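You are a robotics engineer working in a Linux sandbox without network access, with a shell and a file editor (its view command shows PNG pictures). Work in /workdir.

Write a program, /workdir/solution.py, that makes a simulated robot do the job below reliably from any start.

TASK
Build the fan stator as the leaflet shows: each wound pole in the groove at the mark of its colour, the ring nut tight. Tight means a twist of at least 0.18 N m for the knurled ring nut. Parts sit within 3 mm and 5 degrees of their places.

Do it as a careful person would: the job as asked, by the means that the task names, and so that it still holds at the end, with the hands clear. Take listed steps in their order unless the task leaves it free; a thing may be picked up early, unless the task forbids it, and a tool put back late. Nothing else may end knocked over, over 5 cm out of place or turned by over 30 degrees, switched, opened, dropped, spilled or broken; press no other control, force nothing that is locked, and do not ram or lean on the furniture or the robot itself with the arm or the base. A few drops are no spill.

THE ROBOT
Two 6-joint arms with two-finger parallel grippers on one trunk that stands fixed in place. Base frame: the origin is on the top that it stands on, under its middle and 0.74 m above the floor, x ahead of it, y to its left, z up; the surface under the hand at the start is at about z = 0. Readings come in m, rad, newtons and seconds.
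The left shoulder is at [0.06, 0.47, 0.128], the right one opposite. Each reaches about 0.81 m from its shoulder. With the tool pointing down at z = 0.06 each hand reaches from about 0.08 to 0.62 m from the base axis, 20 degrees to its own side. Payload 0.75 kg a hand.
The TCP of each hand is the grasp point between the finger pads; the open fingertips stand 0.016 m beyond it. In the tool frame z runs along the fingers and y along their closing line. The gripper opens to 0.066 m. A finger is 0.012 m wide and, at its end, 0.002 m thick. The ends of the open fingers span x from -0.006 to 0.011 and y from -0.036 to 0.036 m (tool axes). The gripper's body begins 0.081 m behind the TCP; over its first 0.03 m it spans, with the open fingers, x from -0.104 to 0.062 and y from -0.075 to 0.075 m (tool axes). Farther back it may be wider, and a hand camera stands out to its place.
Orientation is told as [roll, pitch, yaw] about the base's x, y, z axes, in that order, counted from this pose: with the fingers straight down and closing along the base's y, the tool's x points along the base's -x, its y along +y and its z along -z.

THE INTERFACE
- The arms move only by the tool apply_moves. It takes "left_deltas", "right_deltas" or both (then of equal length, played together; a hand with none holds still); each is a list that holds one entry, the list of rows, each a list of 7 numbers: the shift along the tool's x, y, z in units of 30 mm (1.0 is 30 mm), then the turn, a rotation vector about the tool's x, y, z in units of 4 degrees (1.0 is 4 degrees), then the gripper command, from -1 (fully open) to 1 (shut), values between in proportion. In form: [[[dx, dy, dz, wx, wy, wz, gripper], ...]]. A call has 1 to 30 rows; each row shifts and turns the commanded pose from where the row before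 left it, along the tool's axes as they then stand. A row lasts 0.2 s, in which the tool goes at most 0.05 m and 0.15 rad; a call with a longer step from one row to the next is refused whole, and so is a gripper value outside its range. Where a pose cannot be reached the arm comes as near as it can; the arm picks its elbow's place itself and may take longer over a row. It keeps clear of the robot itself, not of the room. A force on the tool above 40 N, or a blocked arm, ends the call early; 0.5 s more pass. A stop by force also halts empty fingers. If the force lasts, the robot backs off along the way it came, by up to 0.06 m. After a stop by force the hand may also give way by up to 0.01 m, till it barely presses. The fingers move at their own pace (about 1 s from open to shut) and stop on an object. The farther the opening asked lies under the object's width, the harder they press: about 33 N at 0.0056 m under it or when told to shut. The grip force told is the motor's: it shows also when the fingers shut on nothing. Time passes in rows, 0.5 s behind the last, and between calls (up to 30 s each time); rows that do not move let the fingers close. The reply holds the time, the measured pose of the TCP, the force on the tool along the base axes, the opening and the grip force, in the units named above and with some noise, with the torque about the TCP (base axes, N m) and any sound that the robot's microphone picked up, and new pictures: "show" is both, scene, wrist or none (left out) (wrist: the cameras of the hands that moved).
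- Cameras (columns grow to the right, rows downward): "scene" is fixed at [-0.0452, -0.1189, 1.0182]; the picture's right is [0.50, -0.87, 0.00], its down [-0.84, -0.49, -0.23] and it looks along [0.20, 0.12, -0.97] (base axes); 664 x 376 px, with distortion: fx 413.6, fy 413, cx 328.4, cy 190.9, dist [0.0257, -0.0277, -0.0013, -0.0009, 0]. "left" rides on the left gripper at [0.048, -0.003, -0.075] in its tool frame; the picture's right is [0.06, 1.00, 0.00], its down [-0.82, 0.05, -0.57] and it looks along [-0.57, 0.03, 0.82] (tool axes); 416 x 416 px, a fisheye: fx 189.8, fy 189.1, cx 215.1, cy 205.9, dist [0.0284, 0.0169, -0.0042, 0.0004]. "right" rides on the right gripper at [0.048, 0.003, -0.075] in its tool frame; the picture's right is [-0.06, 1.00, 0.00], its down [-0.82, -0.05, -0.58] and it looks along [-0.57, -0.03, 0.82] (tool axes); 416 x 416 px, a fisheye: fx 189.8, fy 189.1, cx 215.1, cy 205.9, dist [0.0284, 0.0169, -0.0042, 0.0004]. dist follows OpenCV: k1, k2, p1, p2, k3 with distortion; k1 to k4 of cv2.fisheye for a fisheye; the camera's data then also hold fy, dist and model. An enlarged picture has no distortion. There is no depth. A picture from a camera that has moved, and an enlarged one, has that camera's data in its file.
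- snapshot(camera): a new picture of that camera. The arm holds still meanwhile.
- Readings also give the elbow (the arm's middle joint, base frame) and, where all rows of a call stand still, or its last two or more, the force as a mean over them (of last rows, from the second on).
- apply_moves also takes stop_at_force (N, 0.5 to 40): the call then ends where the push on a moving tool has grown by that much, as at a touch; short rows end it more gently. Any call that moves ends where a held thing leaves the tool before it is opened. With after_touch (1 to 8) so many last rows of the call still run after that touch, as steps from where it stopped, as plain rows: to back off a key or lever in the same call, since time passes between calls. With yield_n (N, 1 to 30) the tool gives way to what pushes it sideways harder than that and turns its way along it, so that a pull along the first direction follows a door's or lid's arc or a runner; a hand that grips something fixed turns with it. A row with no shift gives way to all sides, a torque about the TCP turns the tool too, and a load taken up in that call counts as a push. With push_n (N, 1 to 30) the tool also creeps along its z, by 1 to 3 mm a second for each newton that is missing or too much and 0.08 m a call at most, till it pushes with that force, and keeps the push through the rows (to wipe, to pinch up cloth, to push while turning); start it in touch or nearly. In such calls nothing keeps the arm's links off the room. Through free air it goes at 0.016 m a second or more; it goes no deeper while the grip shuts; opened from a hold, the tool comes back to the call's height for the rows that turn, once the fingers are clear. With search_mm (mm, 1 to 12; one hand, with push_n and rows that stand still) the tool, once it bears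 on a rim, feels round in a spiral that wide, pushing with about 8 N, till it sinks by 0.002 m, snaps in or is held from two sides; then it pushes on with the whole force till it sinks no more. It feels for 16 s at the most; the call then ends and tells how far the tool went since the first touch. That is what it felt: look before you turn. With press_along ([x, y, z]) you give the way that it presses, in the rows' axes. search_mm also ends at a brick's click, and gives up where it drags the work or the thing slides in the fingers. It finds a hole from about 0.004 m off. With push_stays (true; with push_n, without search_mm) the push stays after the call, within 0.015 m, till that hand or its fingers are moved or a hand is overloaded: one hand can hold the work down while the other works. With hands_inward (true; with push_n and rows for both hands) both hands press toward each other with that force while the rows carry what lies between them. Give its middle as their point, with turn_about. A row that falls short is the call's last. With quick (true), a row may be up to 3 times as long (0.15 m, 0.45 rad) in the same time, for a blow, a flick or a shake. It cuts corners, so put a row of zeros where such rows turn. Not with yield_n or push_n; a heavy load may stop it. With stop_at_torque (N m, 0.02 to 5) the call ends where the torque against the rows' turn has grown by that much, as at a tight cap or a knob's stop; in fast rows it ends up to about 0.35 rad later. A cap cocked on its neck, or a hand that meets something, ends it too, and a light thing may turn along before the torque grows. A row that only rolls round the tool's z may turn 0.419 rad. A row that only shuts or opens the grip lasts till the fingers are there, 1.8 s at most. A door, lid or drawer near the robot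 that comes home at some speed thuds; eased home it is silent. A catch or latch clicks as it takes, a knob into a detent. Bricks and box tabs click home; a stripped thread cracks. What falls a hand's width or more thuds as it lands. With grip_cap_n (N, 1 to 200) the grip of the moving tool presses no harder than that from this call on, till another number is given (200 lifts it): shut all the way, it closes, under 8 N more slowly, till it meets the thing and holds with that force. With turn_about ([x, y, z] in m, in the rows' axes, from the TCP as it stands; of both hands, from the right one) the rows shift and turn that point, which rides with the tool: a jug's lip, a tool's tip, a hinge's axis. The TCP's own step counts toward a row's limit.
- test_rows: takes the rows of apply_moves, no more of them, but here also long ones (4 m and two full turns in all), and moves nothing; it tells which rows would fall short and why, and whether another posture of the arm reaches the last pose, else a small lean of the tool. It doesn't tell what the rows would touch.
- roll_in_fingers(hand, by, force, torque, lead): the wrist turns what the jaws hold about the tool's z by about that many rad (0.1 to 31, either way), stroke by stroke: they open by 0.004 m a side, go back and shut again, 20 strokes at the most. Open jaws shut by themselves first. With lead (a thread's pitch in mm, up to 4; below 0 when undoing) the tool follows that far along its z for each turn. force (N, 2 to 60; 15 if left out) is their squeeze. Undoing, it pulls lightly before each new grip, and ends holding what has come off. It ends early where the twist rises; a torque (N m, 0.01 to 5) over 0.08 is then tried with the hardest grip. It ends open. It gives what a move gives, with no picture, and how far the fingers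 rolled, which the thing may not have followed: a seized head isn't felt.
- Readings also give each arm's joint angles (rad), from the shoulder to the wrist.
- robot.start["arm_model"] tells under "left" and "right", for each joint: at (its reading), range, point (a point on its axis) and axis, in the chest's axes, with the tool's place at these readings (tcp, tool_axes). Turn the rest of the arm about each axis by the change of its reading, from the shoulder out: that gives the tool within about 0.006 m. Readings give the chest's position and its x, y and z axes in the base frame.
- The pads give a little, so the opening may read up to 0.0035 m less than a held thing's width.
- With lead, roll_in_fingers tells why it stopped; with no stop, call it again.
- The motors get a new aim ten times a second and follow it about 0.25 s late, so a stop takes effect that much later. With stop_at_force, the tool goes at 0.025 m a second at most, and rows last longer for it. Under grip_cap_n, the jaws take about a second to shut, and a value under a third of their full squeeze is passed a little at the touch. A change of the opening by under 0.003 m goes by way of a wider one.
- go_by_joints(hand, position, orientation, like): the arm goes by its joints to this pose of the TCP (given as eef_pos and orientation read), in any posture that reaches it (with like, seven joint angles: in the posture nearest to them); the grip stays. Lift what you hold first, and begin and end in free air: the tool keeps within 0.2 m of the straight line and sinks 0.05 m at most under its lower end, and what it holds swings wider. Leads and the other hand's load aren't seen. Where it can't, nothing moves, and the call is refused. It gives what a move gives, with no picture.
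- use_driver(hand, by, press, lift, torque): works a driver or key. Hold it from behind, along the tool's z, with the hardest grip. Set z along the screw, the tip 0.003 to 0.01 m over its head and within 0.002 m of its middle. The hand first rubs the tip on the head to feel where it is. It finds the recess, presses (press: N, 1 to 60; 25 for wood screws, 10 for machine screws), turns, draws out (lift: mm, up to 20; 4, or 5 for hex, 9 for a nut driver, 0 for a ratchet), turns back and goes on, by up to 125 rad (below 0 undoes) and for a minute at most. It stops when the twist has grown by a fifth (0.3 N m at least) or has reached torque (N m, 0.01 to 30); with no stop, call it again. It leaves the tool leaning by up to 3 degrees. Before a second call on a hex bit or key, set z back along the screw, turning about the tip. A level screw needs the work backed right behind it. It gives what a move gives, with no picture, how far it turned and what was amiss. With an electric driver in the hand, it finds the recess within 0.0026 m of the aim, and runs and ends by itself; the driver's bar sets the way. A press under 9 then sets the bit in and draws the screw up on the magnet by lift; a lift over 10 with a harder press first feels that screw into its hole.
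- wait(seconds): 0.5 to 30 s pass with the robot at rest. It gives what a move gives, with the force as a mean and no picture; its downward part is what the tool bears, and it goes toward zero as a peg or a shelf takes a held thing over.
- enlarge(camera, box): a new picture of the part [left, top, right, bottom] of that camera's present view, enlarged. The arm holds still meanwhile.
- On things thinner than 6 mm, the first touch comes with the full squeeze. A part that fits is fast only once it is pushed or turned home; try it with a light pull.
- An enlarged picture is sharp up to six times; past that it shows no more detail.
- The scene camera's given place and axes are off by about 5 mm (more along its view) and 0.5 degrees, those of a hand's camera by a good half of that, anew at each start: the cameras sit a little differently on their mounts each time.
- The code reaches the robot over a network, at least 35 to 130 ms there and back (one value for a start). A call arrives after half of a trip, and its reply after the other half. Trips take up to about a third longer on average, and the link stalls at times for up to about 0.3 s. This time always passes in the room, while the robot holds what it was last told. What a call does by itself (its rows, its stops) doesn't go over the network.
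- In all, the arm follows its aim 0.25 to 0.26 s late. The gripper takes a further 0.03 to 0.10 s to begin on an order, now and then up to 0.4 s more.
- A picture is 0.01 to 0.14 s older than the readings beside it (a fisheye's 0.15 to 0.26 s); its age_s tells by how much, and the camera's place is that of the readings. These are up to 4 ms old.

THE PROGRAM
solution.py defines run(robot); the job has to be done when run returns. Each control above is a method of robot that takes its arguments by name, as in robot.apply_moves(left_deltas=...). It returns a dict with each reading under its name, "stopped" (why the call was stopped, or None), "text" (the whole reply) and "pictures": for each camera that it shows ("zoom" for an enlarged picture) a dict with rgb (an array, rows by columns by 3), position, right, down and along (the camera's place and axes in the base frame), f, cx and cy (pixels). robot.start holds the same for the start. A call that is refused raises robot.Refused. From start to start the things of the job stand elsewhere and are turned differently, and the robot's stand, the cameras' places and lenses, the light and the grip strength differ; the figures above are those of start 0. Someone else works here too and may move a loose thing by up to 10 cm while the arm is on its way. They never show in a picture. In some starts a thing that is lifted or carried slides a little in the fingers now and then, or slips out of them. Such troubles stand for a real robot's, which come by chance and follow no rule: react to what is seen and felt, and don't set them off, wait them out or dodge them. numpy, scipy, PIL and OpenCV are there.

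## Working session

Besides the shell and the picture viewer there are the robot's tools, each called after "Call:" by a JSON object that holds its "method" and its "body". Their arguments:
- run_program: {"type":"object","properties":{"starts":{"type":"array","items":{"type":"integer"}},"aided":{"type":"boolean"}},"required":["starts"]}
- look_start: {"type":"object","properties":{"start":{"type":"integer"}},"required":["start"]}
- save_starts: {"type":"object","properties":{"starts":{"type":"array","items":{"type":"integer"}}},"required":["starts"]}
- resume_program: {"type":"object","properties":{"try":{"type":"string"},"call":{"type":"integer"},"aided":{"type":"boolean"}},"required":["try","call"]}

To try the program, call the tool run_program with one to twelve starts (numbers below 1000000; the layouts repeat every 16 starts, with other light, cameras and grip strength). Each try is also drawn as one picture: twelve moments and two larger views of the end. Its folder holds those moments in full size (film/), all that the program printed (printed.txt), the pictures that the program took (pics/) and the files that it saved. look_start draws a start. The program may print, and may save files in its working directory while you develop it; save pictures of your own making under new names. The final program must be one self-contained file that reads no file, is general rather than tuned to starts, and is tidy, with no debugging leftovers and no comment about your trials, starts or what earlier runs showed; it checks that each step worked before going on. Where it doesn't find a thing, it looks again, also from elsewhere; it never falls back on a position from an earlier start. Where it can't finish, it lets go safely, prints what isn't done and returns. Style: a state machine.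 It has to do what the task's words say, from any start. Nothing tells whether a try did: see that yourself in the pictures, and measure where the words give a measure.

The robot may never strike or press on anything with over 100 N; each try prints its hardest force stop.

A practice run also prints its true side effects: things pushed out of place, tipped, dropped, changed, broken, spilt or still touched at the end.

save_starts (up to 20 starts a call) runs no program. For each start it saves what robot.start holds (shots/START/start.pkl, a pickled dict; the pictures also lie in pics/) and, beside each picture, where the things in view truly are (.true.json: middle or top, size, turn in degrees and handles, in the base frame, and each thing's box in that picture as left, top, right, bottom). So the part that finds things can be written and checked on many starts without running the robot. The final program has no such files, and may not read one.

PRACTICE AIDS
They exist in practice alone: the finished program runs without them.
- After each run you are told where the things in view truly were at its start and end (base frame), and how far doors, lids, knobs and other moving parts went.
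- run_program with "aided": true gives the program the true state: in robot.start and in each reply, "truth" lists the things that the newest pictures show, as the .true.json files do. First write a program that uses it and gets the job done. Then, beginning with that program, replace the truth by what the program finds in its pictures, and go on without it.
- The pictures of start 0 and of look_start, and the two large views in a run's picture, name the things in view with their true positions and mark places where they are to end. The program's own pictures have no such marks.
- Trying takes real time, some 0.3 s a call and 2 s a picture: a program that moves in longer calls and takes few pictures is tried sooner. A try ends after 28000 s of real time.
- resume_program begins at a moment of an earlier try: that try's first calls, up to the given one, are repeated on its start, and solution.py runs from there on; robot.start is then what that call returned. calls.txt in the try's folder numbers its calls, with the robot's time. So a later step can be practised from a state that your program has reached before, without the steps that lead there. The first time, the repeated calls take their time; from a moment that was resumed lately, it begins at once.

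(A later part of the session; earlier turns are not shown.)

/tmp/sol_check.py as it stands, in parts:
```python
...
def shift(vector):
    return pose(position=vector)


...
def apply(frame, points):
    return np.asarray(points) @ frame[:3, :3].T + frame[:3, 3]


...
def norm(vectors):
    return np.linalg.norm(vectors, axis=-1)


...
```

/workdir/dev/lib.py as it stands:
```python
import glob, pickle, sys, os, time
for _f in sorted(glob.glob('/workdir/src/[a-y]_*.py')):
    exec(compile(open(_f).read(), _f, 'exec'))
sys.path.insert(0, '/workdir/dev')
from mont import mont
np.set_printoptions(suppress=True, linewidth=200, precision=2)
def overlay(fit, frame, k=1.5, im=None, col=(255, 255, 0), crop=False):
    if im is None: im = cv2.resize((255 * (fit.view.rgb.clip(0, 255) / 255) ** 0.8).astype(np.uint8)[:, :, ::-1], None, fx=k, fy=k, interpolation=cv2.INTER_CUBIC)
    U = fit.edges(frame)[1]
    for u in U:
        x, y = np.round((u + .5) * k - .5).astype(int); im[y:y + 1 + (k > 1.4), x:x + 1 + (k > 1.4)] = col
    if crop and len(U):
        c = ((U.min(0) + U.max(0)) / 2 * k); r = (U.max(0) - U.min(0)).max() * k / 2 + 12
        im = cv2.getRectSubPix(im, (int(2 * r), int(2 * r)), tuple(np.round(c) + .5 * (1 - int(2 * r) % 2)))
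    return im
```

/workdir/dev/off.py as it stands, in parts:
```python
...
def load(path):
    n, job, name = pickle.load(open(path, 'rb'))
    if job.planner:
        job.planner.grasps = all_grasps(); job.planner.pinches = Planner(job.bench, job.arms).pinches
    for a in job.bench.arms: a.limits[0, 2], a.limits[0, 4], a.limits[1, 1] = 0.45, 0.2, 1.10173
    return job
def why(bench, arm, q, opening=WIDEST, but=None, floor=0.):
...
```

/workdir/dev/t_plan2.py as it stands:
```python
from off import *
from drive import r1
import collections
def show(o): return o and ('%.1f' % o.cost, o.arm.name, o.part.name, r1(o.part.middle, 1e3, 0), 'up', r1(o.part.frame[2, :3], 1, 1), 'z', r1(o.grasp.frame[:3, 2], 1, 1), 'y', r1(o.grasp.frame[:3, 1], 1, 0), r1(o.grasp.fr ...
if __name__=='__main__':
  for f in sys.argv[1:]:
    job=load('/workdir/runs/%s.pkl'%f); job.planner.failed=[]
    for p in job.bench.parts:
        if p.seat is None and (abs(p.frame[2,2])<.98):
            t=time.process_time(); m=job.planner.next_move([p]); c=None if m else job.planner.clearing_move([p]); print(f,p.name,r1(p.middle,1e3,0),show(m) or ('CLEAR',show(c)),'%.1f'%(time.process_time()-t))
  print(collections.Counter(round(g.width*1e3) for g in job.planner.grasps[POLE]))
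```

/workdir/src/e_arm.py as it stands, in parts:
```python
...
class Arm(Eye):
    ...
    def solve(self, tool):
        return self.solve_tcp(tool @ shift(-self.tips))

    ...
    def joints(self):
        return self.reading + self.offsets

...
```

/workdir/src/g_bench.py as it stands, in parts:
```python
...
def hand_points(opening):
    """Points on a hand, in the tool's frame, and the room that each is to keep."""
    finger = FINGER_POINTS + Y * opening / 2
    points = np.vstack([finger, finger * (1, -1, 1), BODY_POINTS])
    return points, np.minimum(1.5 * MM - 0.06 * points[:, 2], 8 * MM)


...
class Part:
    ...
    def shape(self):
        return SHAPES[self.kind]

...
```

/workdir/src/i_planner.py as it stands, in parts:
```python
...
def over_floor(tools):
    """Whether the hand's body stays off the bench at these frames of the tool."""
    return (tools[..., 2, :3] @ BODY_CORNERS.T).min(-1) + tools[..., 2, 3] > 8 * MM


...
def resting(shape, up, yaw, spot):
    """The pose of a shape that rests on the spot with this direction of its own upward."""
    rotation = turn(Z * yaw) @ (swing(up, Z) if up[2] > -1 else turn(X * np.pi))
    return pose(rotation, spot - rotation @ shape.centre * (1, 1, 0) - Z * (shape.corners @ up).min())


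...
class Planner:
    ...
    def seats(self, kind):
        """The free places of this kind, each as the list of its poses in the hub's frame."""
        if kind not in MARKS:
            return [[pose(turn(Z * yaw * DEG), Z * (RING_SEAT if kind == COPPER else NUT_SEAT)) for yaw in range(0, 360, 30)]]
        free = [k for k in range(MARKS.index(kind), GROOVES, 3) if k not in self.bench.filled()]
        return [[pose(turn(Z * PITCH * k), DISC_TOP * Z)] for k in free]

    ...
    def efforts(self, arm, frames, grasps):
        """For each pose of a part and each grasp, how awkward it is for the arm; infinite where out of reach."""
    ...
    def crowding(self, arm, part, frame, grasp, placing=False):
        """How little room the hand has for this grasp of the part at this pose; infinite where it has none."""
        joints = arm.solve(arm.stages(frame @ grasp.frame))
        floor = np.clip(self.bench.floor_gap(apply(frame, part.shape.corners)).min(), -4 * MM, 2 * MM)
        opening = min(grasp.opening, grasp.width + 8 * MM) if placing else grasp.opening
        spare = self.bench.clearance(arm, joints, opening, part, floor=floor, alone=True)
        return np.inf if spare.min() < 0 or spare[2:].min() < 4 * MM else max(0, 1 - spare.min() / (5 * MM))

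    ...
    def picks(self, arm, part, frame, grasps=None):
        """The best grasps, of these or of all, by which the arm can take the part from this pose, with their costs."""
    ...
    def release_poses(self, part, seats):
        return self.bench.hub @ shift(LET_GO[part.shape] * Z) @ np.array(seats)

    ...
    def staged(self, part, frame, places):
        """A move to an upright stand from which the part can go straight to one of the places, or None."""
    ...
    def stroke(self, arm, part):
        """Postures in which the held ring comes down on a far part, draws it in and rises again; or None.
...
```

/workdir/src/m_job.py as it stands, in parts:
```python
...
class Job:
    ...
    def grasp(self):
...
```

```bash
cd /workdir; grep -n "STATE\|PLAN\|PRINT\|STROKE" runs/062_start45/log.txt | cut -c1-220 | awk 'NR>=1' | sed -n 1,400p | grep -v "STATE \(align\|lower\|release\|check_seat\|carry\|grasp\)" | cut -d: -f2- | head -260
```

```text
[0 t0] STATE find_hub real 0
[4 t2] STATE clear_arms real 4
[5 t4] PRINT The left arm has no room to unfold and stays where it is.
[5 t4] STATE calibrate real 5
[24 t40] STATE survey real 35
[46 t69] STATE choose real 82
[46 t69]   PLAN ('0.0', 'right', 'red pole', [201 -225 30], 'up', [0.0 0.0 1.0], 'z', [0.0 0.0 -1.0], 'y', [0 1 0], [47 0 32], 'op 26', 'seat') cpu 0.1
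[46 t69] STATE approach real 82
[72 t106] STATE choose real 125
[72 t106]   PLAN ('3.8', 'right', 'red pole', [342 177 30], 'up', [0.0 0.0 1.0], 'z', [-0.7 0.0 -0.7], 'y', [-0 -1 0], [45 0 38], 'op 26', ('stand', [119 -32 23], [0.0 0.0 1.0])) cpu 0.2
[72 t106] STATE approach real 125
[83 t125] STATE set_down real 146
[94 t142] STATE choose real 164
[94 t142]   PLAN ('0.0', 'right', 'red pole', [119 -30 23], 'up', [0.0 -0.0 1.0], 'z', [0.0 0.0 -1.0], 'y', [0 1 0], [47 0 32], 'op 26', 'seat') cpu 0.1
[94 t142] STATE approach real 164
[119 t178] STATE choose real 206
[119 t178]   PLAN ('2.0', 'right', 'red pole', [172 81 10], 'up', [0.3 0.9 0.0], 'z', [-0.3 -1.0 0.0], 'y', [0 -0 -1], [46 -3 22], 'op 59', ('stand', [144 18 12], [0.3 1.0 0.0])) cpu 2.9
[119 t178] STATE approach real 209
[129 t196] STATE set_down real 224
[140 t213] STATE choose real 242
[140 t213]   PLAN ('4.4', 'right', 'red pole', [144 18 9], 'up', [0.3 1.0 0.0], 'z', [-0.0 -0.9 -0.5], 'y', [1 -0 0], [47 -3 39], 'op 28', ('stand', [144 18 23], [0.0 0.0 1.0])) cpu 0.5
[140 t213] STATE approach real 243
[143 t219] STATE choose real 250
[143 t219]   PLAN ('1.5', 'right', 'red pole', [145 19 10], 'up', [0.3 1.0 0.0], 'z', [-0.3 -1.0 0.0], 'y', [0 -0 -1], [46 -3 22], 'op 59', ('stand', [144 18 12], [0.3 1.0 0.0])) cpu 2.1
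[143 t219] STATE approach real 254
[152 t235] STATE set_down real 266
[163 t247] STATE choose real 279
[163 t247]   PLAN ('1.5', 'right', 'red pole', [144 21 10], 'up', [0.3 1.0 -0.0], 'z', [-0.3 -1.0 0.0], 'y', [0 -0 -1], [46 -3 22], 'op 59', ('stand', [144 18 12], [0.3 1.0 0.0])) cpu 1.7
[163 t247] STATE approach real 283
[172 t260] STATE set_down real 295
[183 t272] STATE choose real 308
[183 t272]   PLAN ('1.5', 'right', 'red pole', [145 19 10], 'up', [0.3 0.9 -0.0], 'z', [-0.3 -1.0 0.0], 'y', [0 -0 -1], [46 -3 22], 'op 59', ('stand', [144 18 12], [0.3 1.0 0.0])) cpu 2.4
[183 t272] STATE approach real 314
[193 t288] STATE set_down real 326
[204 t299] STATE choose real 338
[204 t299]   PLAN ('1.6', 'right', 'red pole', [144 19 9], 'up', [0.3 1.0 -0.0], 'z', [-0.3 -1.0 0.0], 'y', [0 -0 -1], [46 -3 22], 'op 59', ('stand', [119 -32 12], [0.3 1.0 0.0])) cpu 4.0
[204 t299] STATE approach real 346
[213 t315] STATE set_down real 359
[226 t329] STATE choose real 372
[226 t329]   PLAN ('4.3', 'right', 'red pole', [119 -32 10], 'up', [0.3 0.9 0.0], 'z', [-0.0 -0.9 -0.5], 'y', [1 -0 0], [47 -3 39], 'op 28', ('stand', [119 -32 23], [0.0 0.0 1.0])) cpu 0.5
[226 t329] STATE approach real 373
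[235 t344] STATE set_down real 385
[247 t363] STATE choose real 403
[247 t363]   PLAN ('0.0', 'right', 'red pole', [119 -32 22], 'up', [0.0 -0.0 1.0], 'z', [0.0 0.0 -1.0], 'y', [0 1 0], [47 0 32], 'op 26', 'seat') cpu 0.1
[247 t363] STATE approach real 403
[272 t394] STATE choose real 431
[272 t394]   PLAN ('1.3', 'right', 'yellow pole', [341 106 30], 'up', [0.0 -0.0 1.0], 'z', [-0.5 0.0 -0.9], 'y', [0 1 0], [46 0 35], 'op 26', 'seat') cpu 0.2
[272 t394] STATE approach real 431
[279 t409] STATE choose real 440
[279 t409]   PLAN ('1.3', 'right', 'yellow pole', [342 106 31], 'up', [0.0 0.0 1.0], 'z', [-0.5 0.0 -0.9], 'y', [0 1 0], [46 0 35], 'op 26', 'seat') cpu 0.2
[279 t409] STATE approach real 441
[284 t410] STATE choose real 447
[284 t410]   PLAN ('0.8', 'right', 'yellow pole', [255 117 30], 'up', [0.0 -0.0 1.0], 'z', [-0.3 0.0 -1.0], 'y', [0 1 0], [46 0 34], 'op 26', 'seat') cpu 0.2
[284 t410] STATE approach real 447
[323 t467] STATE choose real 504
[323 t467]   PLAN ('5.8', 'right', 'yellow pole', [189 264 29], 'up', [0.0 -0.0 1.0], 'z', [0.0 0.9 -0.5], 'y', [-1 0 0], [47 3 39], 'op 28', ('stand', [119 43 23], [0.0 0.0 1.0])) cpu 0.3
[323 t467] STATE approach real 505
[334 t489] STATE set_down real 520
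[345 t505] STATE choose real 535
[345 t505]   PLAN ('0.2', 'right', 'yellow pole', [120 44 21], 'up', [0.0 -0.0 1.0], 'z', [0.0 0.0 -1.0], 'y', [0 1 0], [47 0 32], 'op 26', 'seat') cpu 0.2
[345 t505] STATE approach real 535
[370 t539] STATE choose real 568
[370 t539]   PLAN ('1.8', 'right', 'yellow pole', [100 -324 22], 'up', [0.0 0.0 1.0], 'z', [0.3 0.0 -1.0], 'y', [-0 -1 -0], [49 0 34], 'op 26', ('stand', [119 -257 23], [0.0 0.0 1.0])) cpu 1.3
[370 t539] STATE approach real 570
[380 t554] STATE set_down real 582
[391 t568] STATE choose real 595
[391 t568]   PLAN ('0.2', 'right', 'yellow pole', [118 -258 24], 'up', [0.0 -0.0 1.0], 'z', [0.0 0.0 -1.0], 'y', [0 1 0], [47 0 32], 'op 26', 'seat') cpu 0.1
[391 t568] STATE approach real 595
[416 t604] STATE choose real 632
[416 t604]   PLAN ('0.2', 'right', 'blue pole', [271 -334 30], 'up', [0.0 -0.0 1.0], 'z', [0.0 0.0 -1.0], 'y', [0 1 0], [47 0 32], 'op 26', 'seat') cpu 0.2
[416 t604] STATE approach real 633
[466 t672] STATE choose real 710
[466 t672]   PLAN ('1.5', 'right', 'blue pole', [119 143 20], 'up', [0.0 0.0 1.0], 'z', [-0.3 0.0 -1.0], 'y', [-0 -1 0], [46 0 34], 'op 26', 'seat') cpu 0.1
[466 t672] STATE approach real 711
[495 t712] STATE choose real 753
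[495 t712]   PLAN None cpu 0.5
[495 t712]   PLAN ('3.5', 'right', 'connection ring', [328 -238 16], 'up', [0.0 -0.0 1.0], 'z', [0.7 -0.3 -0.7], 'y', [0 1 0], [2 -1 7], 'op 66', ('stand', [319 -232 35], [-0.9 0.3 -0.0])) cpu 1.1
[495 t712] STATE approach real 755
[505 t732] STATE set_down real 769
[518 t748] STATE choose real 788
[518 t748]   PLAN None cpu 0.3
[518 t748]   PLAN None cpu 0.0
[518 t748]   PLAN None cpu 0.3
[518 t748]   PLAN None cpu 0.0
[518 t748] STATE survey real 788
[521 t755] STATE choose real 798
[521 t755]   PLAN None cpu 0.4
[521 t755]   PLAN ('0.4', 'right', 'connection ring', [310 -225 14], 'up', [0.7 -0.7 0.0], 'z', [-0.5 0.9 -0.0], 'y', [0 0 1], [10 -18 5], 'op 24', 'seat') cpu 0.0
[521 t755] STATE approach real 799
[526 t766] STATE choose real 809
[526 t766]   PLAN None cpu 0.5
[526 t766]   PLAN None cpu 0.0
[526 t766]   PLAN None cpu 0.5
[526 t766]   PLAN None cpu 0.0
[526 t766] STATE survey real 810
[539 t794] STATE choose real 837
[539 t794]   PLAN None cpu 0.5
[539 t794]   PLAN ('1.6', 'right', 'connection ring', [327 -238 20], 'up', [0.7 0.0 -0.7], 'z', [-0.9 0.5 -0.0], 'y', [-0 -0 -1], [18 -11 5], 'op 24', 'seat') cpu 0.1
[539 t794] STATE approach real 837
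[542 t806] STATE choose real 845
[542 t806]   PLAN None cpu 0.5
[542 t806]   PLAN ('0.5', 'right', 'connection ring', [318 -236 35], 'up', [-0.8 0.6 0.0], 'z', [0.9 -0.5 0.0], 'y', [0 0 -1], [-18 11 5], 'op 24', 'seat') cpu 0.0
[542 t806] STATE approach real 846
[552 t824] STATE rake real 857
[552 t824]   STROKE blue pole slope 20 tip R 0.844 z 0.039 top R 0.823..0.840 z 0.041 [1.302 1.210 0.517 -0.100 0.184 -1.466]
[555 t830]   STROKE blue pole slope 20 tip R 0.843 z 0.039 top R 0.820..0.837 z 0.042 [1.298 1.209 0.510 -0.091 0.201 -1.475]
[565 t854] STATE rake real 885
[565 t854]   STROKE blue pole slope 33 tip R 0.809 z 0.024 top R 0.770..0.795 z 0.035 [1.301 1.104 0.598 -0.038 0.445 -1.526]
[568 t858]   STROKE blue pole slope 33 tip R 0.809 z 0.025 top R 0.770..0.795 z 0.036 [1.300 1.104 0.596 -0.037 0.448 -1.527]
[574 t874] STATE rake real 902
[574 t874]   STROKE blue pole slope 32 tip R 0.810 z 0.026 top R 0.790..0.796 z 0.038 [1.288 1.108 0.582 -0.014 0.448 1.587]
[577 t881]   STROKE blue pole slope 33 tip R 0.811 z 0.026 top R 0.773..0.795 z 0.036 [1.306 1.106 0.591 -0.050 0.450 -1.512]
[586 t912] STATE rake real 932
[586 t912]   STROKE blue pole slope 26 tip R 0.830 z 0.023 top R 0.795..0.815 z 0.033 [1.286 1.199 0.500 -0.022 0.326 1.595]
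[590 t921]   STROKE blue pole slope 26 tip R 0.831 z 0.025 top R 0.795..0.815 z 0.032 [1.308 1.200 0.501 -0.086 0.325 -1.476]
[600 t958] STATE rake real 965
[600 t958]   STROKE blue pole slope 30 tip R 0.825 z 0.024 top R 0.792..0.809 z 0.032 [1.310 1.157 0.530 -0.061 0.408 -1.500]
[603 t961]   STROKE blue pole slope 30 tip R 0.825 z 0.023 top R 0.792..0.809 z 0.031 [1.309 1.158 0.533 -0.062 0.404 -1.500]
[610 t979] STATE rake real 984
[610 t979]   STROKE blue pole slope 32 tip R 0.816 z 0.026 top R 0.789..0.800 z 0.036 [1.334 1.127 0.562 -0.065 0.442 -1.495]
[613 t983]   STROKE blue pole slope 32 tip R 0.815 z 0.026 top R 0.790..0.800 z 0.036 [1.322 1.123 0.570 -0.045 0.437 -1.518]
[622 t999] STATE rake real 1004
[622 t999] STATE put_aside real 1004
[624 t1002] STATE set_down real 1005
[633 t1020] PRINT An arm was held up: out of reach
[633 t1020] STATE recover real 1018
[635 t1027] STATE choose real 1021
[635 t1027]   PLAN None cpu 0.5
[635 t1027]   PLAN ('0.8', 'right', 'connection ring', [244 124 32], 'up', [-0.9 0.3 -0.0], 'z', [0.7 -0.7 0.0], 'y', [0 0 1], [-15 15 5], 'op 24', 'seat') cpu 0.1
[635 t1027] STATE approach real 1022
[645 t1044] STATE rake real 1033
[645 t1044] STATE put_aside real 1033
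[647 t1046] STATE set_down real 1035
[659 t1058] STATE choose real 1046
[659 t1058]   PLAN None cpu 0.5
[659 t1058]   PLAN ('0.8', 'right', 'connection ring', [244 118 30], 'up', [-0.9 0.3 0.0], 'z', [0.7 -0.7 0.0], 'y', [0 0 1], [-15 15 5], 'op 24', 'seat') cpu 0.0
[659 t1058] STATE approach real 1047
[670 t1075] STATE rake real 1058
[670 t1075] STATE put_aside real 1058
[672 t1076] STATE set_down real 1059
[683 t1090] STATE choose real 1071
[683 t1090]   PLAN ('4.8', 'right', 'blue pole', [259 248 24], 'up', [-1.0 0.1 -0.0], 'z', [0.7 0.7 -0.0], 'y', [-0 0 -1], [47 0 22], 'op 59', ('stand', [244 118 27], [-1.0 0.0 0.0])) cpu 0.6
[683 t1090] STATE approach real 1072
[694 t1114] STATE set_down real 1084
[705 t1129] STATE choose real 1096
[705 t1129]   PLAN ('3.8', 'right', 'blue pole', [242 119 24], 'up', [-1.0 0.1 -0.0], 'z', [0.7 0.0 -0.7], 'y', [-0 -1 -0], [33 0 12], 'op 32', ('stand', [244 -232 31], [0.0 0.0 1.0])) cpu 0.3
[705 t1129] STATE approach real 1097
[717 t1155] STATE set_down real 1111
[728 t1171] STATE choose real 1124
[731 t1180] PRINT Not done, because a blue pole could not be brought to the hub. Still to fit: blue pole, connection ring, ring nut - the nut is not tight.
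```

```bash
cd /workdir; grep -n "" runs/062_start46/log.txt | awk -F'[][ ]' '{n=$2+0; if (n>=118 && n<=160) print}' | cut -c1-230 | cut -d: -f2- | head -90
```

```text
[118 t160]   track hub True 0.63 [221.3 -62.1 0.1]
[118 t160]   MISFIT 0.0 0.8 0.5 [0.4 -0.0] [0.3 0.4 0.2]
[119 t160]   load red pole True [0.58 0.59 0.58 0.54] [181.0 -61.8 41.5] up [-0.00 -0.00 1.00] true-err [1 -2 0] tilt 2 hold [45.7 0.1 32.8] [-0.30 -0.00 -0.96] 
[119 t160]   MISFIT 0.2 0.7 0.3 [0.5 -0.2] [0.1 0.2 0.3]
[119 t160] STATE release real 200
[122 t166] STATE check_seat real 203
[123 t166]   track hub True 0.58 [221.1 -61.7 0.5]
[124 t166]   height red pole 1.0 0.44 true-err [1 -2 2] tilt 0
[124 t166] STATE choose real 206
[124 t166]   PLAN ('1.3', 'right', 'red pole', [244 149 30], 'up', [0.0 0.0 1.0], 'z', [-0.5 0.0 -0.9], 'y', [0 1 0], [46 0 35], 'op 26', 'seat') cpu 0.0
[124 t166] STATE approach real 206
[127 t175]   examine right red pole OK 1.14 [245 150 31] ('up', [-0.00 -0.00 1.00], 'low', [7.9]) true-err [3 -1 -0] tilt 0 cpu 0.6
[128 t175] STATE grasp real 213
[130 t178]   track red pole True 0.51 [245.1 149.5 30.6] up [0.01 -0.00 1.00] true-err [3 -2 -0] tilt 0
[132 t182]   close_in err [0.8 -0.6 0.1] [-0.0 -0.0 -0.1]
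[133 t184]   play right {'grip_cap_n': 200} [] tool [245.9 144.0 42.8] op 0.0113 T -0.01 G 24.0
[135 t186]   load red pole True [0.54 0.54 0.61] [245.3 148.3 81.6] up [0.03 0.01 1.00] true-err [3 -3 1] tilt 1 hold [45.0 -0.0 34.0] [-0.50 -0.01 -0.87] 
[135 t186] STATE carry real 222
[135 t186]   route right 2 cpu 0.1
[136 t189]   play right {} ['heard: thud', 'stopped in row 10 (right hand): the held thing left the tool; the commanded pose is now the measured one'] tool [356.6 99.2 245.3] op 0.0 T -0.03 G 18.0
[137 t190] PRINT An arm was held up: stopped in row 10 (right hand): the held thing left the tool; the commanded pose is now the measured one
[137 t190] STATE recover real 224
[137 t190] STATE put_aside real 224
[137 t190] STATE lose real 224
[137 t190] PRINT The red pole has slipped out of the fingers.
[139 t192]   MISFIT 243.8 196.5 39.0 [-119.7 212.2] [37.3 -3.1 11.1]
[141 t192]   examine right red pole OK 1.10 [422 219 14] ('up', [0.31 0.95 0.00], 'low', [2.3]) true-err [2 -5 2] tilt 90 cpu 0.6
[141 t192] STATE choose real 227
[141 t192]   PLAN None cpu 0.2
[141 t192]   PLAN ('3.5', 'right', 'connection ring', [246 -231 12], 'up', [0.0 -0.0 1.0], 'z', [0.7 -0.3 -0.7], 'y', [0 1 0], [2 -1 7], 'op 66', ('stand', [246 -212 35], [-0.9 0.3 -0.0])) cpu 1.2
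[141 t192] STATE approach real 229
[141 t192]   route right 2 cpu 0.1
[143 t200]   examine right connection ring OK 0.44 [245 -231 13] ('up', [-0.00 -0.00 1.00], 'low', [8.2]) true-err [0 -2 0] tilt 0 cpu 1.6
[144 t200]   examine right ring nut OK 0.57 [252 -301 18] ('up', [-0.00 0.00 1.00], 'low', [11.0]) true-err [-5 2 3] tilt 0 cpu 1.6
[146 t200]   examine right yellow pole OK 1.07 [196 -302 30] ('up', [0.03 0.01 1.00], 'low', [7.3]) true-err [-0 -2 -1] tilt 0 cpu 0.7
[146 t200]   examine no view blue pole [84 -277 21]
[146 t200]   track blue pole False 0.47 [84.5 -276.5 21.4] up [-1.00 -0.06 -0.01] true-err [-2 0 2] tilt 90
[146 t200] STATE grasp real 246
[148 t206]   track connection ring True 0.45 [245.4 -231.5 13.0] up [-0.00 -0.00 1.00] true-err [0 -3 -0] tilt 0
[149 t208]   close_in err [0.6 -0.6 0.1] [0.1 0.1 0.0]
[150 t210]   play right {'grip_cap_n': 200} [] tool [247.6 -233.2 13.6] op 0.0524 T -0.04 G 23.8
[152 t212]   load connection ring True [0.32 0.36 0.32] [245.1 -232.7 72.9] up [-0.00 0.00 1.00] true-err [0 -3 -0] tilt 0 hold [2.4 -0.8 5.7] [0.70 -0.26 -0.67] 
[152 t212] STATE set_down real 253
[152 t212]   route right 2 cpu 0.1
[154 t219]   load connection ring True [0.41 0.43 0.18] [245.9 -212.5 93.8] up [-0.94 0.34 0.00] true-err [-0 -3 -0] tilt 90 hold [2.4 -0.8 5.8] [0.70 -0.26 -0.67] 
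[157 t223]   play right {'push_n': 3} [] tool [244.9 -211.6 33.5] op 0.0524 T -0.06 G 23.9
```

```bash
cd /workdir; cat > /tmp/t.py <<'X'
import sys; sys.path.insert(0,'/workdir/dev')
from off import *
job = load('/workdir/runs/062_start45/ck0143.pkl')
P=job.planner; arm=job.arms[0]
part=[p for p in job.bench.parts if p.kind==RED and p.seat is None][0]
print(part.frame.round(4), apply(part.frame, part.shape.corners)[:,2].min())
for dz in (0,1,2,3,4):
    f=shift(dz*MM*Z)@part.frame
    print(dz, [(round(c,1), g.frame[:3,2].round(1).tolist(), (g.frame[:3,3]*1e3).round().tolist()) for c,g in P.picks(arm,part,f)][:12])
    m=P.staged(part,f,P.seats(RED)); print('   staged', m and m.cost)
X
python /tmp/t.py
```

```text
[[-0.19  0.03  0.98  0.13]
 [ 0.93 -0.31  0.19 -0.02]
 [ 0.3   0.95  0.03 -0.  ]
 [ 0.    0.    0.    1.  ]] -0.001804428830127916
0 [(np.float64(0.7), [-0.3, -1.0, 0.0], [46.0, -3.0, 22.0]), (np.float64(0.7), [-0.5, -0.9, 0.0], [45.0, -3.0, 22.0]), (np.float64(0.8), [-0.0, -1.0, 0.0], [46.0, -3.0, 22.0]), (np.float64(0.9), [-0.0, -1.0, 0.0], [46.0, -3.0, 22.0]), (np.float64(1.1), [-0.0, -1.0, -0.0], [47.0, -3.0, 40.0]), (np.float64(1.1), [-0.0, -1.0, -0.0], [47.0, -3.0, 40.0]), (np.float64(1.1), [-0.3, -1.0, 0.0], [46.0, -3.0, 22.0]), (np.float64(2.1), [-0.0, -1.0, -0.3], [40.0, -0.0, 15.0]), (np.float64(2.1), [-0.0, -1.0, -0.3], [40.0, -0.0, 15.0]), (np.float64(2.2), [-0.0, -1.0, 0.3], [40.0, -0.0, 15.0]), (np.float64(1.4), [-0.5, -0.9, 0.0], [45.0, -3.0, 22.0]), (np.float64(1.8), [-0.0, -0.9, -0.5], [47.0, -3.0, 39.0])]
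   staged None
1 [(np.float64(0.7), [-0.3, -1.0, 0.0], [46.0, -3.0, 22.0]), (np.float64(0.7), [-0.5, -0.9, 0.0], [45.0, -3.0, 22.0]), (np.float64(0.8), [-0.0, -1.0, 0.0], [46.0, -3.0, 22.0]), (np.float64(0.9), [-0.0, -1.0, 0.0], [46.0, -3.0, 22.0]), (np.float64(1.1), [-0.0, -1.0, -0.0], [47.0, -3.0, 40.0]), (np.float64(1.1), [-0.0, -1.0, -0.0], [47.0, -3.0, 40.0]), (np.float64(1.1), [-0.3, -1.0, 0.0], [46.0, -3.0, 22.0]), (np.float64(2.1), [-0.0, -1.0, -0.3], [40.0, -0.0, 15.0]), (np.float64(2.1), [-0.0, -1.0, -0.3], [40.0, -0.0, 15.0]), (np.float64(2.2), [-0.0, -1.0, 0.3], [40.0, -0.0, 15.0]), (np.float64(1.4), [-0.5, -0.9, 0.0], [45.0, -3.0, 22.0]), (np.float64(1.6), [-0.0, -0.9, -0.5], [47.0, -3.0, 39.0])]
   staged None
2 [(np.float64(0.7), [-0.3, -1.0, 0.0], [46.0, -3.0, 22.0]), (np.float64(0.7), [-0.5, -0.9, 0.0], [45.0, -3.0, 22.0]), (np.float64(0.8), [-0.0, -1.0, 0.0], [46.0, -3.0, 22.0]), (np.float64(0.9), [-0.0, -1.0, 0.0], [46.0, -3.0, 22.0]), (np.float64(1.1), [-0.0, -1.0, -0.0], [47.0, -3.0, 40.0]), (np.float64(1.1), [-0.0, -1.0, -0.0], [47.0, -3.0, 40.0]), (np.float64(1.1), [-0.3, -1.0, 0.0], [46.0, -3.0, 22.0]), (np.float64(2.1), [-0.0, -1.0, -0.3], [40.0, -0.0, 15.0]), (np.float64(2.1), [-0.0, -1.0, -0.3], [40.0, -0.0, 15.0]), (np.float64(2.2), [-0.0, -1.0, 0.3], [40.0, -0.0, 15.0]), (np.float64(1.4), [-0.5, -0.9, 0.0], [45.0, -3.0, 22.0]), (np.float64(1.4), [0.3, -1.0, 0.0], [47.0, -3.0, 22.0])]
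   staged None
3 [(np.float64(0.7), [-0.3, -1.0, 0.0], [46.0, -3.0, 22.0]), (np.float64(0.7), [-0.5, -0.9, 0.0], [45.0, -3.0, 22.0]), (np.float64(0.8), [-0.0, -1.0, 0.0], [46.0, -3.0, 22.0]), (np.float64(0.9), [-0.0, -1.0, 0.0], [46.0, -3.0, 22.0]), (np.float64(1.1), [-0.0, -1.0, -0.0], [47.0, -3.0, 40.0]), (np.float64(1.1), [-0.0, -1.0, -0.0], [47.0, -3.0, 40.0]), (np.float64(1.1), [-0.3, -1.0, 0.0], [46.0, -3.0, 22.0]), (np.float64(2.1), [-0.0, -1.0, -0.3], [40.0, -0.0, 15.0]), (np.float64(2.1), [-0.0, -1.0, -0.3], [40.0, -0.0, 15.0]), (np.float64(2.2), [-0.0, -1.0, 0.3], [40.0, -0.0, 15.0]), (np.float64(1.4), [-0.5, -0.9, 0.0], [45.0, -3.0, 22.0]), (np.float64(1.4), [0.3, -1.0, 0.0], [47.0, -3.0, 22.0])]
   staged 5.151879195717209
4 [(np.float64(0.7), [-0.3, -1.0, 0.0], [46.0, -3.0, 22.0]), (np.float64(0.7), [-0.5, -0.9, 0.0], [45.0, -3.0, 22.0]), (np.float64(0.8), [-0.0, -1.0, 0.0], [46.0, -3.0, 22.0]), (np.float64(0.9), [-0.0, -1.0, 0.0], [46.0, -3.0, 22.0]), (np.float64(1.1), [-0.0, -1.0, -0.0], [47.0, -3.0, 40.0]), (np.float64(1.1), [-0.0, -1.0, -0.0], [47.0, -3.0, 40.0]), (np.float64(1.1), [-0.3, -1.0, 0.0], [46.0, -3.0, 22.0]), (np.float64(2.0), [-0.0, -1.0, -0.3], [40.0, -0.0, 15.0]), (np.float64(2.0), [-0.0, -1.0, -0.3], [40.0, -0.0, 15.0]), (np.float64(2.1), [-0.0, -1.0, 0.3], [40.0, -0.0, 15.0]), (np.float64(1.4), [-0.5, -0.9, 0.0], [45.0, -3.0, 22.0]), (np.float64(1.4), [0.3, -1.0, 0.0], [47.0, -3.0, 22.0])]
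   staged 4.5752242369922325
```

```bash
cd /workdir; cat > /tmp/t.py <<'X'
import sys; sys.path.insert(0,'/workdir/dev')
from off import *
job = load('/workdir/runs/062_start45/ck0143.pkl')
P=job.planner; arm=job.arms[0]
part=[p for p in job.bench.parts if p.kind==RED and p.seat is None][0]
places=P.seats(RED)
for dz in (0,3):
    f=shift(dz*MM*Z)@part.frame
    picks=P.picks(arm,part,f)
    stands, costs = P.stands(part)
    firm = [grasp for grasp in P.grasps[part.shape] if grasp.firm and grasp.cost < 0.9]
    ends = P.release_poses(part, sum(places, []))
    costs += np.min([(P.efforts(arm, stands, firm) + P.efforts(arm, ends, firm).min(0) + [grasp.cost for grasp in firm]).min(1) for arm in P.arms], 0)
    totals = P.efforts(arm, stands, [g for _, g in picks]) + [c for c, _ in picks] + np.reshape(costs, (-1, 1))
    print(dz, len(stands), np.isfinite(costs).sum())
    for k,(c,g) in enumerate(picks):
        n=np.isfinite(totals[:,k]).sum()
        if n: 
            idx=np.argsort(totals[:,k])[:n]
            cr=np.array([P.crowding(arm,part,stands[i],g,placing=True) for i in idx[:60]])
            print('  ',round(c,1), g.frame[:3,2].round(2), g.frame[:3,1].round(1), (g.frame[:3,3]*1e3).round(), g.opening, n, totals[:,k].min().round(1), np.isfinite(cr).sum())
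            if not np.isfinite(cr).any(): print('      ', why(job.bench, arm, arm.solve(stands[idx[0]]@g.frame), min(g.opening,g.width+.008), part))
X
python /tmp/t.py;  grep -n "^\[14[0-3] " runs/062_start45/log.txt | cut -c1-200
```

```text
0 1080 662
3 1080 662
   2.6 [-0.   -0.87 -0.5 ] [ 1. -0.  0.] [47.  0. 40.] 0.028 347 4.6 27
124:[140 t213] STATE choose real 242
125:[140 t213]   PLAN ('4.4', 'right', 'red pole', [144 18 9], 'up', [0.3 1.0 0.0], 'z', [-0.0 -0.9 -0.5], 'y', [1 -0 0], [47 -3 39], 'op 28', ('stand', [144 18 23], [0.0 0.0 1.0])) cpu 0.5
126:[140 t213] STATE approach real 243
127:[140 t213]   route right 2 cpu 0.1
128:[142 t219]   examine right red pole OK 1.08 [145 19 10] ('up', [0.30 0.95 0.03], 'low', [-1.8]) true-err [-1 2 -2] tilt 90 cpu 0.9
129:[143 t219] STATE choose real 250
130:[143 t219]   PLAN ('1.5', 'right', 'red pole', [145 19 10], 'up', [0.3 1.0 0.0], 'z', [-0.3 -1.0 0.0], 'y', [0 -0 -1], [46 -3 22], 'op 59', ('stand', [144 18 12], [0.3 1.0 0.0])) cpu 2.1
131:[143 t219] STATE approach real 254
132:[143 t219]   route right 2 cpu 0.1
```

```bash
cd /workdir; ls runs/062_start46/ck*; grep -n "STATE rake\|PRINT\|STROKE" runs/062_start46/log.txt | cut -c1-170 | cut -d: -f2- | head -70; cat dev/t_mc.py
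```

```text
runs/062_start46/ck0057.pkl
runs/062_start46/ck0092.pkl
runs/062_start46/ck0124.pkl
runs/062_start46/ck0141.pkl
runs/062_start46/ck0163.pkl
runs/062_start46/ck0172.pkl
runs/062_start46/ck0188.pkl
runs/062_start46/ck0200.pkl
runs/062_start46/ck0211.pkl
runs/062_start46/ck0220.pkl
runs/062_start46/ck0231.pkl
runs/062_start46/ck0244.pkl
runs/062_start46/ck0247.pkl
runs/062_start46/ck0257.pkl
runs/062_start46/ck0270.pkl
runs/062_start46/ck0283.pkl
[5 t4] PRINT The left arm has no room to unfold and stays where it is.
[137 t190] PRINT An arm was held up: stopped in row 10 (right hand): the held thing left the tool; the commanded pose is now the measured one
[137 t190] PRINT The red pole has slipped out of the fingers.
[172 t244] STATE rake real 282
[172 t244]   STROKE yellow pole slope 33 tip R 0.805 z 0.036 top R 0.774..0.791 z 0.046 [1.534 1.067 0.622 0.009 0.466 -1.582]
[176 t254]   STROKE yellow pole slope 33 tip R 0.807 z 0.035 top R 0.775..0.792 z 0.045 [1.521 1.075 0.612 0.032 0.469 1.533]
[188 t285] STATE rake real 324
[188 t285]   STROKE blue pole slope 18 tip R 0.846 z 0.046 top R 0.842..0.856 z 0.044 [1.181 1.214 0.516 0.040 0.147 -1.612]
[191 t294]   STROKE blue pole slope 16 tip R 0.846 z 0.048 top R 0.841..0.854 z 0.046 [1.180 1.206 0.548 0.060 0.096 -1.632]
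[200 t320] STATE rake real 358
[200 t320]   STROKE blue pole slope 24 tip R 0.836 z 0.033 top R 0.811..0.831 z 0.035 [1.178 1.193 0.510 0.034 0.287 -1.607]
[203 t325]   STROKE blue pole slope 24 tip R 0.836 z 0.031 top R 0.810..0.830 z 0.033 [1.178 1.198 0.507 0.034 0.285 -1.608]
[211 t348] STATE rake real 383
[211 t348]   STROKE blue pole slope 36 tip R 0.787 z 0.024 top R 0.765..0.773 z 0.034 [1.176 1.003 0.755 0.020 0.449 -1.596]
[214 t351]   STROKE blue pole slope 37 tip R 0.787 z 0.023 top R 0.764..0.773 z 0.033 [1.176 0.999 0.767 0.022 0.442 -1.597]
[220 t364] STATE rake real 402
[220 t364]   STROKE none red pole
[220 t364]   STROKE yellow pole slope 46 tip R 0.749 z 0.032 top R 0.720..0.737 z 0.045 [1.532 0.910 0.801 0.005 0.662 -1.578]
[223 t370]   STROKE yellow pole slope 46 tip R 0.749 z 0.032 top R 0.720..0.736 z 0.045 [1.532 0.914 0.789 0.005 0.680 -1.578]
[231 t382] STATE rake real 423
[231 t382]   STROKE none red pole
[257 t425] STATE rake real 466
[257 t425]   STROKE none red pole
[278 t462] PRINT The connection ring has slipped out of the fingers.
[284 t484] PRINT Not done, because a red pole could not be brought to the hub. Still to fit: red pole, yellow pole, yellow pole, yellow pole, blue pole, blue pole, bl
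"""planner Monte-Carlo: a part of one kind lying anyhow at random places; follows the plan to the seat"""
from off import *
from drive import r1
from t_plan2 import show
ck, kind, n = sys.argv[1], eval(sys.argv[2]), int(sys.argv[3]); rng=np.random.default_rng(int(sys.argv[4]) if len(sys.argv)>4 else 0)
job=load('/workdir/runs/%s.pkl'%ck); P=job.planner; B=job.bench
part=next(p for p in B.parts if p.kind==kind and p.seat is None); res=collections.Counter()
for i in range(n):
    P.failed=[]; saved=[(p,p.frame.copy()) for p in B.parts]
    while True:
        spot=B.middle*(1,1,0)+np.r_[rng.uniform(-.2,.1),rng.uniform(-.3,.3),0]
        ups=POLE_RESTS[1:] if part.shape is POLE else [-Z,-Z,heading(rng.uniform(0,7))]
        up=ups[rng.integers(len(ups))]; spot[2]=.02-B.floor_gap(spot[None]+.02*Z)[0]
        part.frame=resting(part.shape,up,rng.uniform(0,7),spot); c=apply(part.frame,part.shape.corners)
        if B.gap(c,part).min()>.003 and B.floor_gap(c).min()>-.0005: break
    steps=[]; t=time.process_time(); start=r1(part.middle,1e3,0),r1(part.frame[2,:3],1,1)
    for k in range(6):
        m=P.next_move([part]); tag='m'
        if not m: m=P.clearing_move([part]); tag='c' if m and m.part is part else 'o'
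        if not m: steps.append('NONE'); break
        if m.stand is None: steps.append('seat'); break
        m.part.frame=m.stand; steps.append(tag+m.arm.name[0]+'%.0f'%m.stand[2,2])
    print(i,*start,steps,'%.0f s'%(time.process_time()-t),flush=True); res[steps[-1],len(steps)]+=1
    for p,f in saved: p.frame=f
print(res)
```

```bash
cd /workdir; cat > /tmp/t.py <<'X'
import sys; sys.path.insert(0,'/workdir/dev')
from off import *
job = load('/workdir/runs/062_start46/ck0231.pkl')
P=job.planner; arm=job.arms[0]; B=job.bench
print('leaflet',B.leaflet[:3,3], np.arctan2(B.leaflet[1,0],B.leaflet[0,0])/DEG, 'hub', B.hub[:3,3], [b[:2,3] for b in B.boards])
for p in B.parts: print(p.name, (p.middle*1e3).round(), p.frame[2,:3].round(1), p.seat is not None)
part=[p for p in B.parts if p.kind==RED and p.seat is None][0]
print(norm(part.middle-arm.shoulder), B.gap(apply(part.frame,part.shape.corners),part).min())
cl=B.clearance
seen=[]
def clearance(arm,joints,*a,**k):
    o=cl(arm,joints,*a,**k); seen.append((o.min(),joints[o.argmin()])); return o
B.clearance=clearance
print(P.stroke(arm,part), len(seen))
B.clearance=cl
seen.sort(key=lambda s:-s[0])
for s in seen[:3]+seen[-2:]: print(round(s[0]*1e3,1), why(B,arm,s[1],arm.opening,part))
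X
python /tmp/t.py; ls runs/062_start46/ | grep -v "^z\|pkl"; ls runs/062_start46/film
```

```text
leaflet [ 0.39 -0.05  0.  ] 3.0 hub [ 0.22 -0.06  0.  ] [array([ 0.22, -0.28]), array([0.24, 0.15])]
yellow pole [ 196. -302.   30.] [0. 0. 1.] False
yellow pole [264.  64.  30.] [ 0. -0.  1.] False
blue pole [348. 208.  13.] [0.3 1.  0.1] False
blue pole [ 34. 182.  21.] [0. 0. 1.] False
red pole [181. -62.  41.] [ 0. -0.  1.] True
blue pole [  84. -277.   21.] [-1.  -0.1 -0. ] False
connection ring [ 90. 211. 125.] [-0.9  0.1 -0.5] False
ring nut [ 252. -301.   18.] [-0.  0.  1.] False
red pole [241. -28.  41.] [0. 0. 1.] True
red pole [423. 219.  11.] [ 0.3  0.9 -0. ] False
yellow pole [ 84. 212.  22.] [0. 0. 1.] False
0.7879413905319491 0.02764509990811348
None 219
-16.0 (np.float64(-16.0), [(-16.0, 'LEAFLET', (62, 13, -88)), (23.4, 'MAST', 'arm')])
-16.1 (np.float64(-16.1), [(-16.1, 'LEAFLET', (62, 13, -88)), (23.3, 'MAST', 'arm')])
-16.8 (np.float64(-16.8), [(-16.8, 'LEAFLET', (62, 13, -88)), (23.3, 'MAST', 'arm')])
-74.9 (np.float64(-74.9), [(-74.9, 'LEAFLET', (-124, -36, -114)), (13.6, 'floor', (25, -77, -108))])
-75.1 (np.float64(-75.1), [(-75.1, 'LEAFLET', (-124, -36, -114)), (14.3, 'floor', (25, -77, -108))])
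calls.txt
film
film.png
log.txt
pics
printed.txt
solution.py
00_0s.png
01_33s.png
02_51s.png
03_85s.png
04_108s.png
05_138s.png
06_166s.png
07_212s.png
08_269s.png
09_339s.png
10_403s.png
11_484s.png
```

```bash
cd /workdir; cat > /tmp/t.py <<'X'
import sys; sys.path.insert(0,'/workdir/dev')
from off import *
job = load('/workdir/runs/062_start45/ck0143.pkl')
P=job.planner; arm=job.arms[0]; B=job.bench
part=[p for p in B.parts if p.kind==RED and p.seat is None][0]
print(np.array(POLE_RESTS).round(2))
for up in POLE_RESTS[1:]:
    f=resting(POLE,up,0,np.zeros(3)); out=[]
    for g in P.grasps[POLE]:
        if g.frame[2,2] < -np.cos(MOST_LEAN) and over_floor(g.frame) and (f@g.frame)[2,2] < -np.cos(MOST_LEAN) and g.opening>g.width+.01:
            t=f@g.frame; pts,room=hand_points(g.opening); z=apply(t,pts)[:,2]; 
            z2=apply(g.frame,pts)[:,2]
            out.append((round((z-room).min()*1e3,1), (pts[(z-room).argmin()]*1e3).round().astype(int).tolist(), round((z2-room).min()*1e3,1), g.frame[:3,2].round(1).tolist(), g.frame[:3,1].round().tolist(), (g.frame[:3,3]*1e3).round().tolist(), round(g.cost,1)))
    print(up.round(2))
    for o in sorted(out,reverse=True)[:9]: print('   ',*o)
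g=[g for g in P.grasps[POLE] if abs(g.frame[1,2]+.866)<.01 and g.frame[0,1]>.9 and g.opening>g.width+.01]
for x in g:
    t=part.frame@x.frame; print((x.frame[:3,3]*1e3).round(), over_floor(t), P.efforts(arm,[part.frame],[x]), P.crowding(arm,part,part.frame,x), why(B,arm,arm.solve(t),x.opening,part,-.0018))
X
python /tmp/t.py
```

```text
[[ 0.    0.    1.  ]
 [ 0.31  0.95  0.  ]
 [ 0.31 -0.95  0.  ]
 [-1.    0.    0.  ]]
[0.31 0.95 0.  ]
    5.3 [-5, -16, 0] 23.0 [-0.0, -0.9, -0.5] [1.0, -0.0, 0.0] [47.0, 0.0, 40.0] 1.2
    4.3 [5, 16, 0] 24.4 [-0.0, -0.7, -0.7] [-1.0, 0.0, 0.0] [47.0, 0.0, 40.0] 1.2
    3.6 [-5, -16, 0] 25.5 [-0.0, -0.9, -0.5] [1.0, -0.0, 0.0] [47.0, -2.0, 42.0] 1.4
    3.0 [5, 16, 0] 26.5 [-0.0, -0.7, -0.7] [-1.0, 0.0, 0.0] [47.0, -1.0, 42.0] 1.4
    2.8 [-5, -16, 0] 22.5 [-0.0, -0.9, -0.5] [1.0, -0.0, 0.0] [47.0, -3.0, 39.0] 0.9
    2.3 [5, 16, 0] 23.3 [-0.0, -0.7, -0.7] [-1.0, 0.0, 0.0] [47.0, -2.0, 38.0] 0.9
    -6.1 [62, 13, -88] 35.5 [-0.0, -0.5, -0.9] [-1.0, 0.0, 0.0] [47.0, 0.0, 40.0] 1.1
    -7.0 [62, 13, -88] 37.3 [-0.0, -0.5, -0.9] [-1.0, 0.0, 0.0] [47.0, -1.0, 41.0] 1.3
    -7.5 [62, 13, -88] 33.9 [-0.0, -0.5, -0.9] [-1.0, 0.0, 0.0] [47.0, -1.0, 38.0] 0.8
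[ 0.31 -0.95  0.  ]
    5.3 [-5, 16, 0] 23.0 [0.0, 0.9, -0.5] [-1.0, 0.0, 0.0] [47.0, 0.0, 40.0] 1.2
    4.3 [5, -16, 0] 24.4 [0.0, 0.7, -0.7] [1.0, -0.0, -0.0] [47.0, 0.0, 40.0] 1.2
    3.6 [-5, 16, 0] 25.5 [0.0, 0.9, -0.5] [-1.0, 0.0, 0.0] [47.0, 2.0, 42.0] 1.4
    3.0 [5, -16, 0] 26.5 [0.0, 0.7, -0.7] [1.0, -0.0, -0.0] [47.0, 1.0, 42.0] 1.4
    2.8 [-5, 16, 0] 22.5 [0.0, 0.9, -0.5] [-1.0, 0.0, 0.0] [47.0, 3.0, 39.0] 0.9
    2.3 [5, -16, 0] 23.3 [0.0, 0.7, -0.7] [1.0, -0.0, -0.0] [47.0, 2.0, 38.0] 0.9
    -6.1 [62, -13, -88] 35.5 [0.0, 0.5, -0.9] [1.0, -0.0, -0.0] [47.0, 0.0, 40.0] 1.1
    -7.0 [62, -13, -88] 37.3 [0.0, 0.5, -0.9] [1.0, -0.0, -0.0] [47.0, 1.0, 41.0] 1.3
    -7.5 [62, -13, -88] 33.9 [0.0, 0.5, -0.9] [1.0, -0.0, -0.0] [47.0, 1.0, 38.0] 0.8
[-1.  0.  0.]
    11.9 [-124, -36, -114] 8.6 [0.7, 0.0, -0.7] [0.0, 1.0, 0.0] [32.0, 0.0, 14.0] 1.1
    10.9 [62, -13, -88] 9.3 [0.5, 0.0, -0.9] [-0.0, -1.0, -0.0] [31.0, 0.0, 13.0] 1.0
    10.5 [-124, -36, -114] 7.1 [0.7, 0.0, -0.7] [0.0, 1.0, 0.0] [33.0, 0.0, 12.0] 0.9
    9.9 [62, -13, -88] 7.5 [0.5, 0.0, -0.9] [-0.0, -1.0, -0.0] [32.0, 0.0, 12.0] 0.7
    7.3 [-5, 13, 0] 23.0 [0.9, 0.0, -0.5] [0.0, 1.0, 0.0] [47.0, 0.0, 40.0] 1.2
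    6.3 [5, -13, 0] 24.4 [0.7, 0.0, -0.7] [-0.0, -1.0, -0.0] [47.0, 0.0, 40.0] 1.2
    5.6 [-5, 13, 0] 25.5 [0.9, 0.0, -0.5] [0.0, 1.0, 0.0] [49.0, 0.0, 42.0] 1.4
    4.9 [5, -13, 0] 26.5 [0.7, 0.0, -0.7] [-0.0, -1.0, -0.0] [49.0, 0.0, 42.0] 1.4
    4.7 [-5, 13, 0] 22.5 [0.9, 0.0, -0.5] [0.0, 1.0, 0.0] [50.0, 0.0, 39.0] 0.9
[47. -3. 39.] True [[0.49]] inf (np.float64(-0.6), [(-0.6, 'POLE', (-73, -36, -114)), (1.6, 'HUB', (-27, -77, -121))])
[47.  0. 40.] True [[0.49]] inf (np.float64(-1.2), [(-1.2, 'POLE', (-73, -36, -114)), (2.5, 'HUB', (-27, -77, -108))])
[47. -2. 42.] True [[0.49]] inf (np.float64(-1.1), [(-1.1, 'POLE', (-73, -36, -114)), (0.5, 'HUB', (-27, -77, -108))])
[40. -3. 13.] True [[0.49]] inf (np.float64(-7.8), [(-7.8, 'POLE', (-99, -36, -114)), (-2.7, 'floor', (-5, -28, 0))])
[40. -0. 15.] True [[0.49]] inf (np.float64(-5.7), [(-5.7, 'POLE', (-99, -36, -114)), (-0.6, 'floor', (-5, -28, 0))])
[40. -3. 16.] True [[0.59]] inf (np.float64(-16.9), [(-16.9, 'MAST', (62, 13, -88)), (-2.9, 'floor', (5, -28, 0))])
[40. -0. 15.] True [[0.59]] inf (np.float64(-15.1), [(-15.1, 'MAST', (62, 13, -88)), (-0.9, 'floor', (5, -28, 0))])
```

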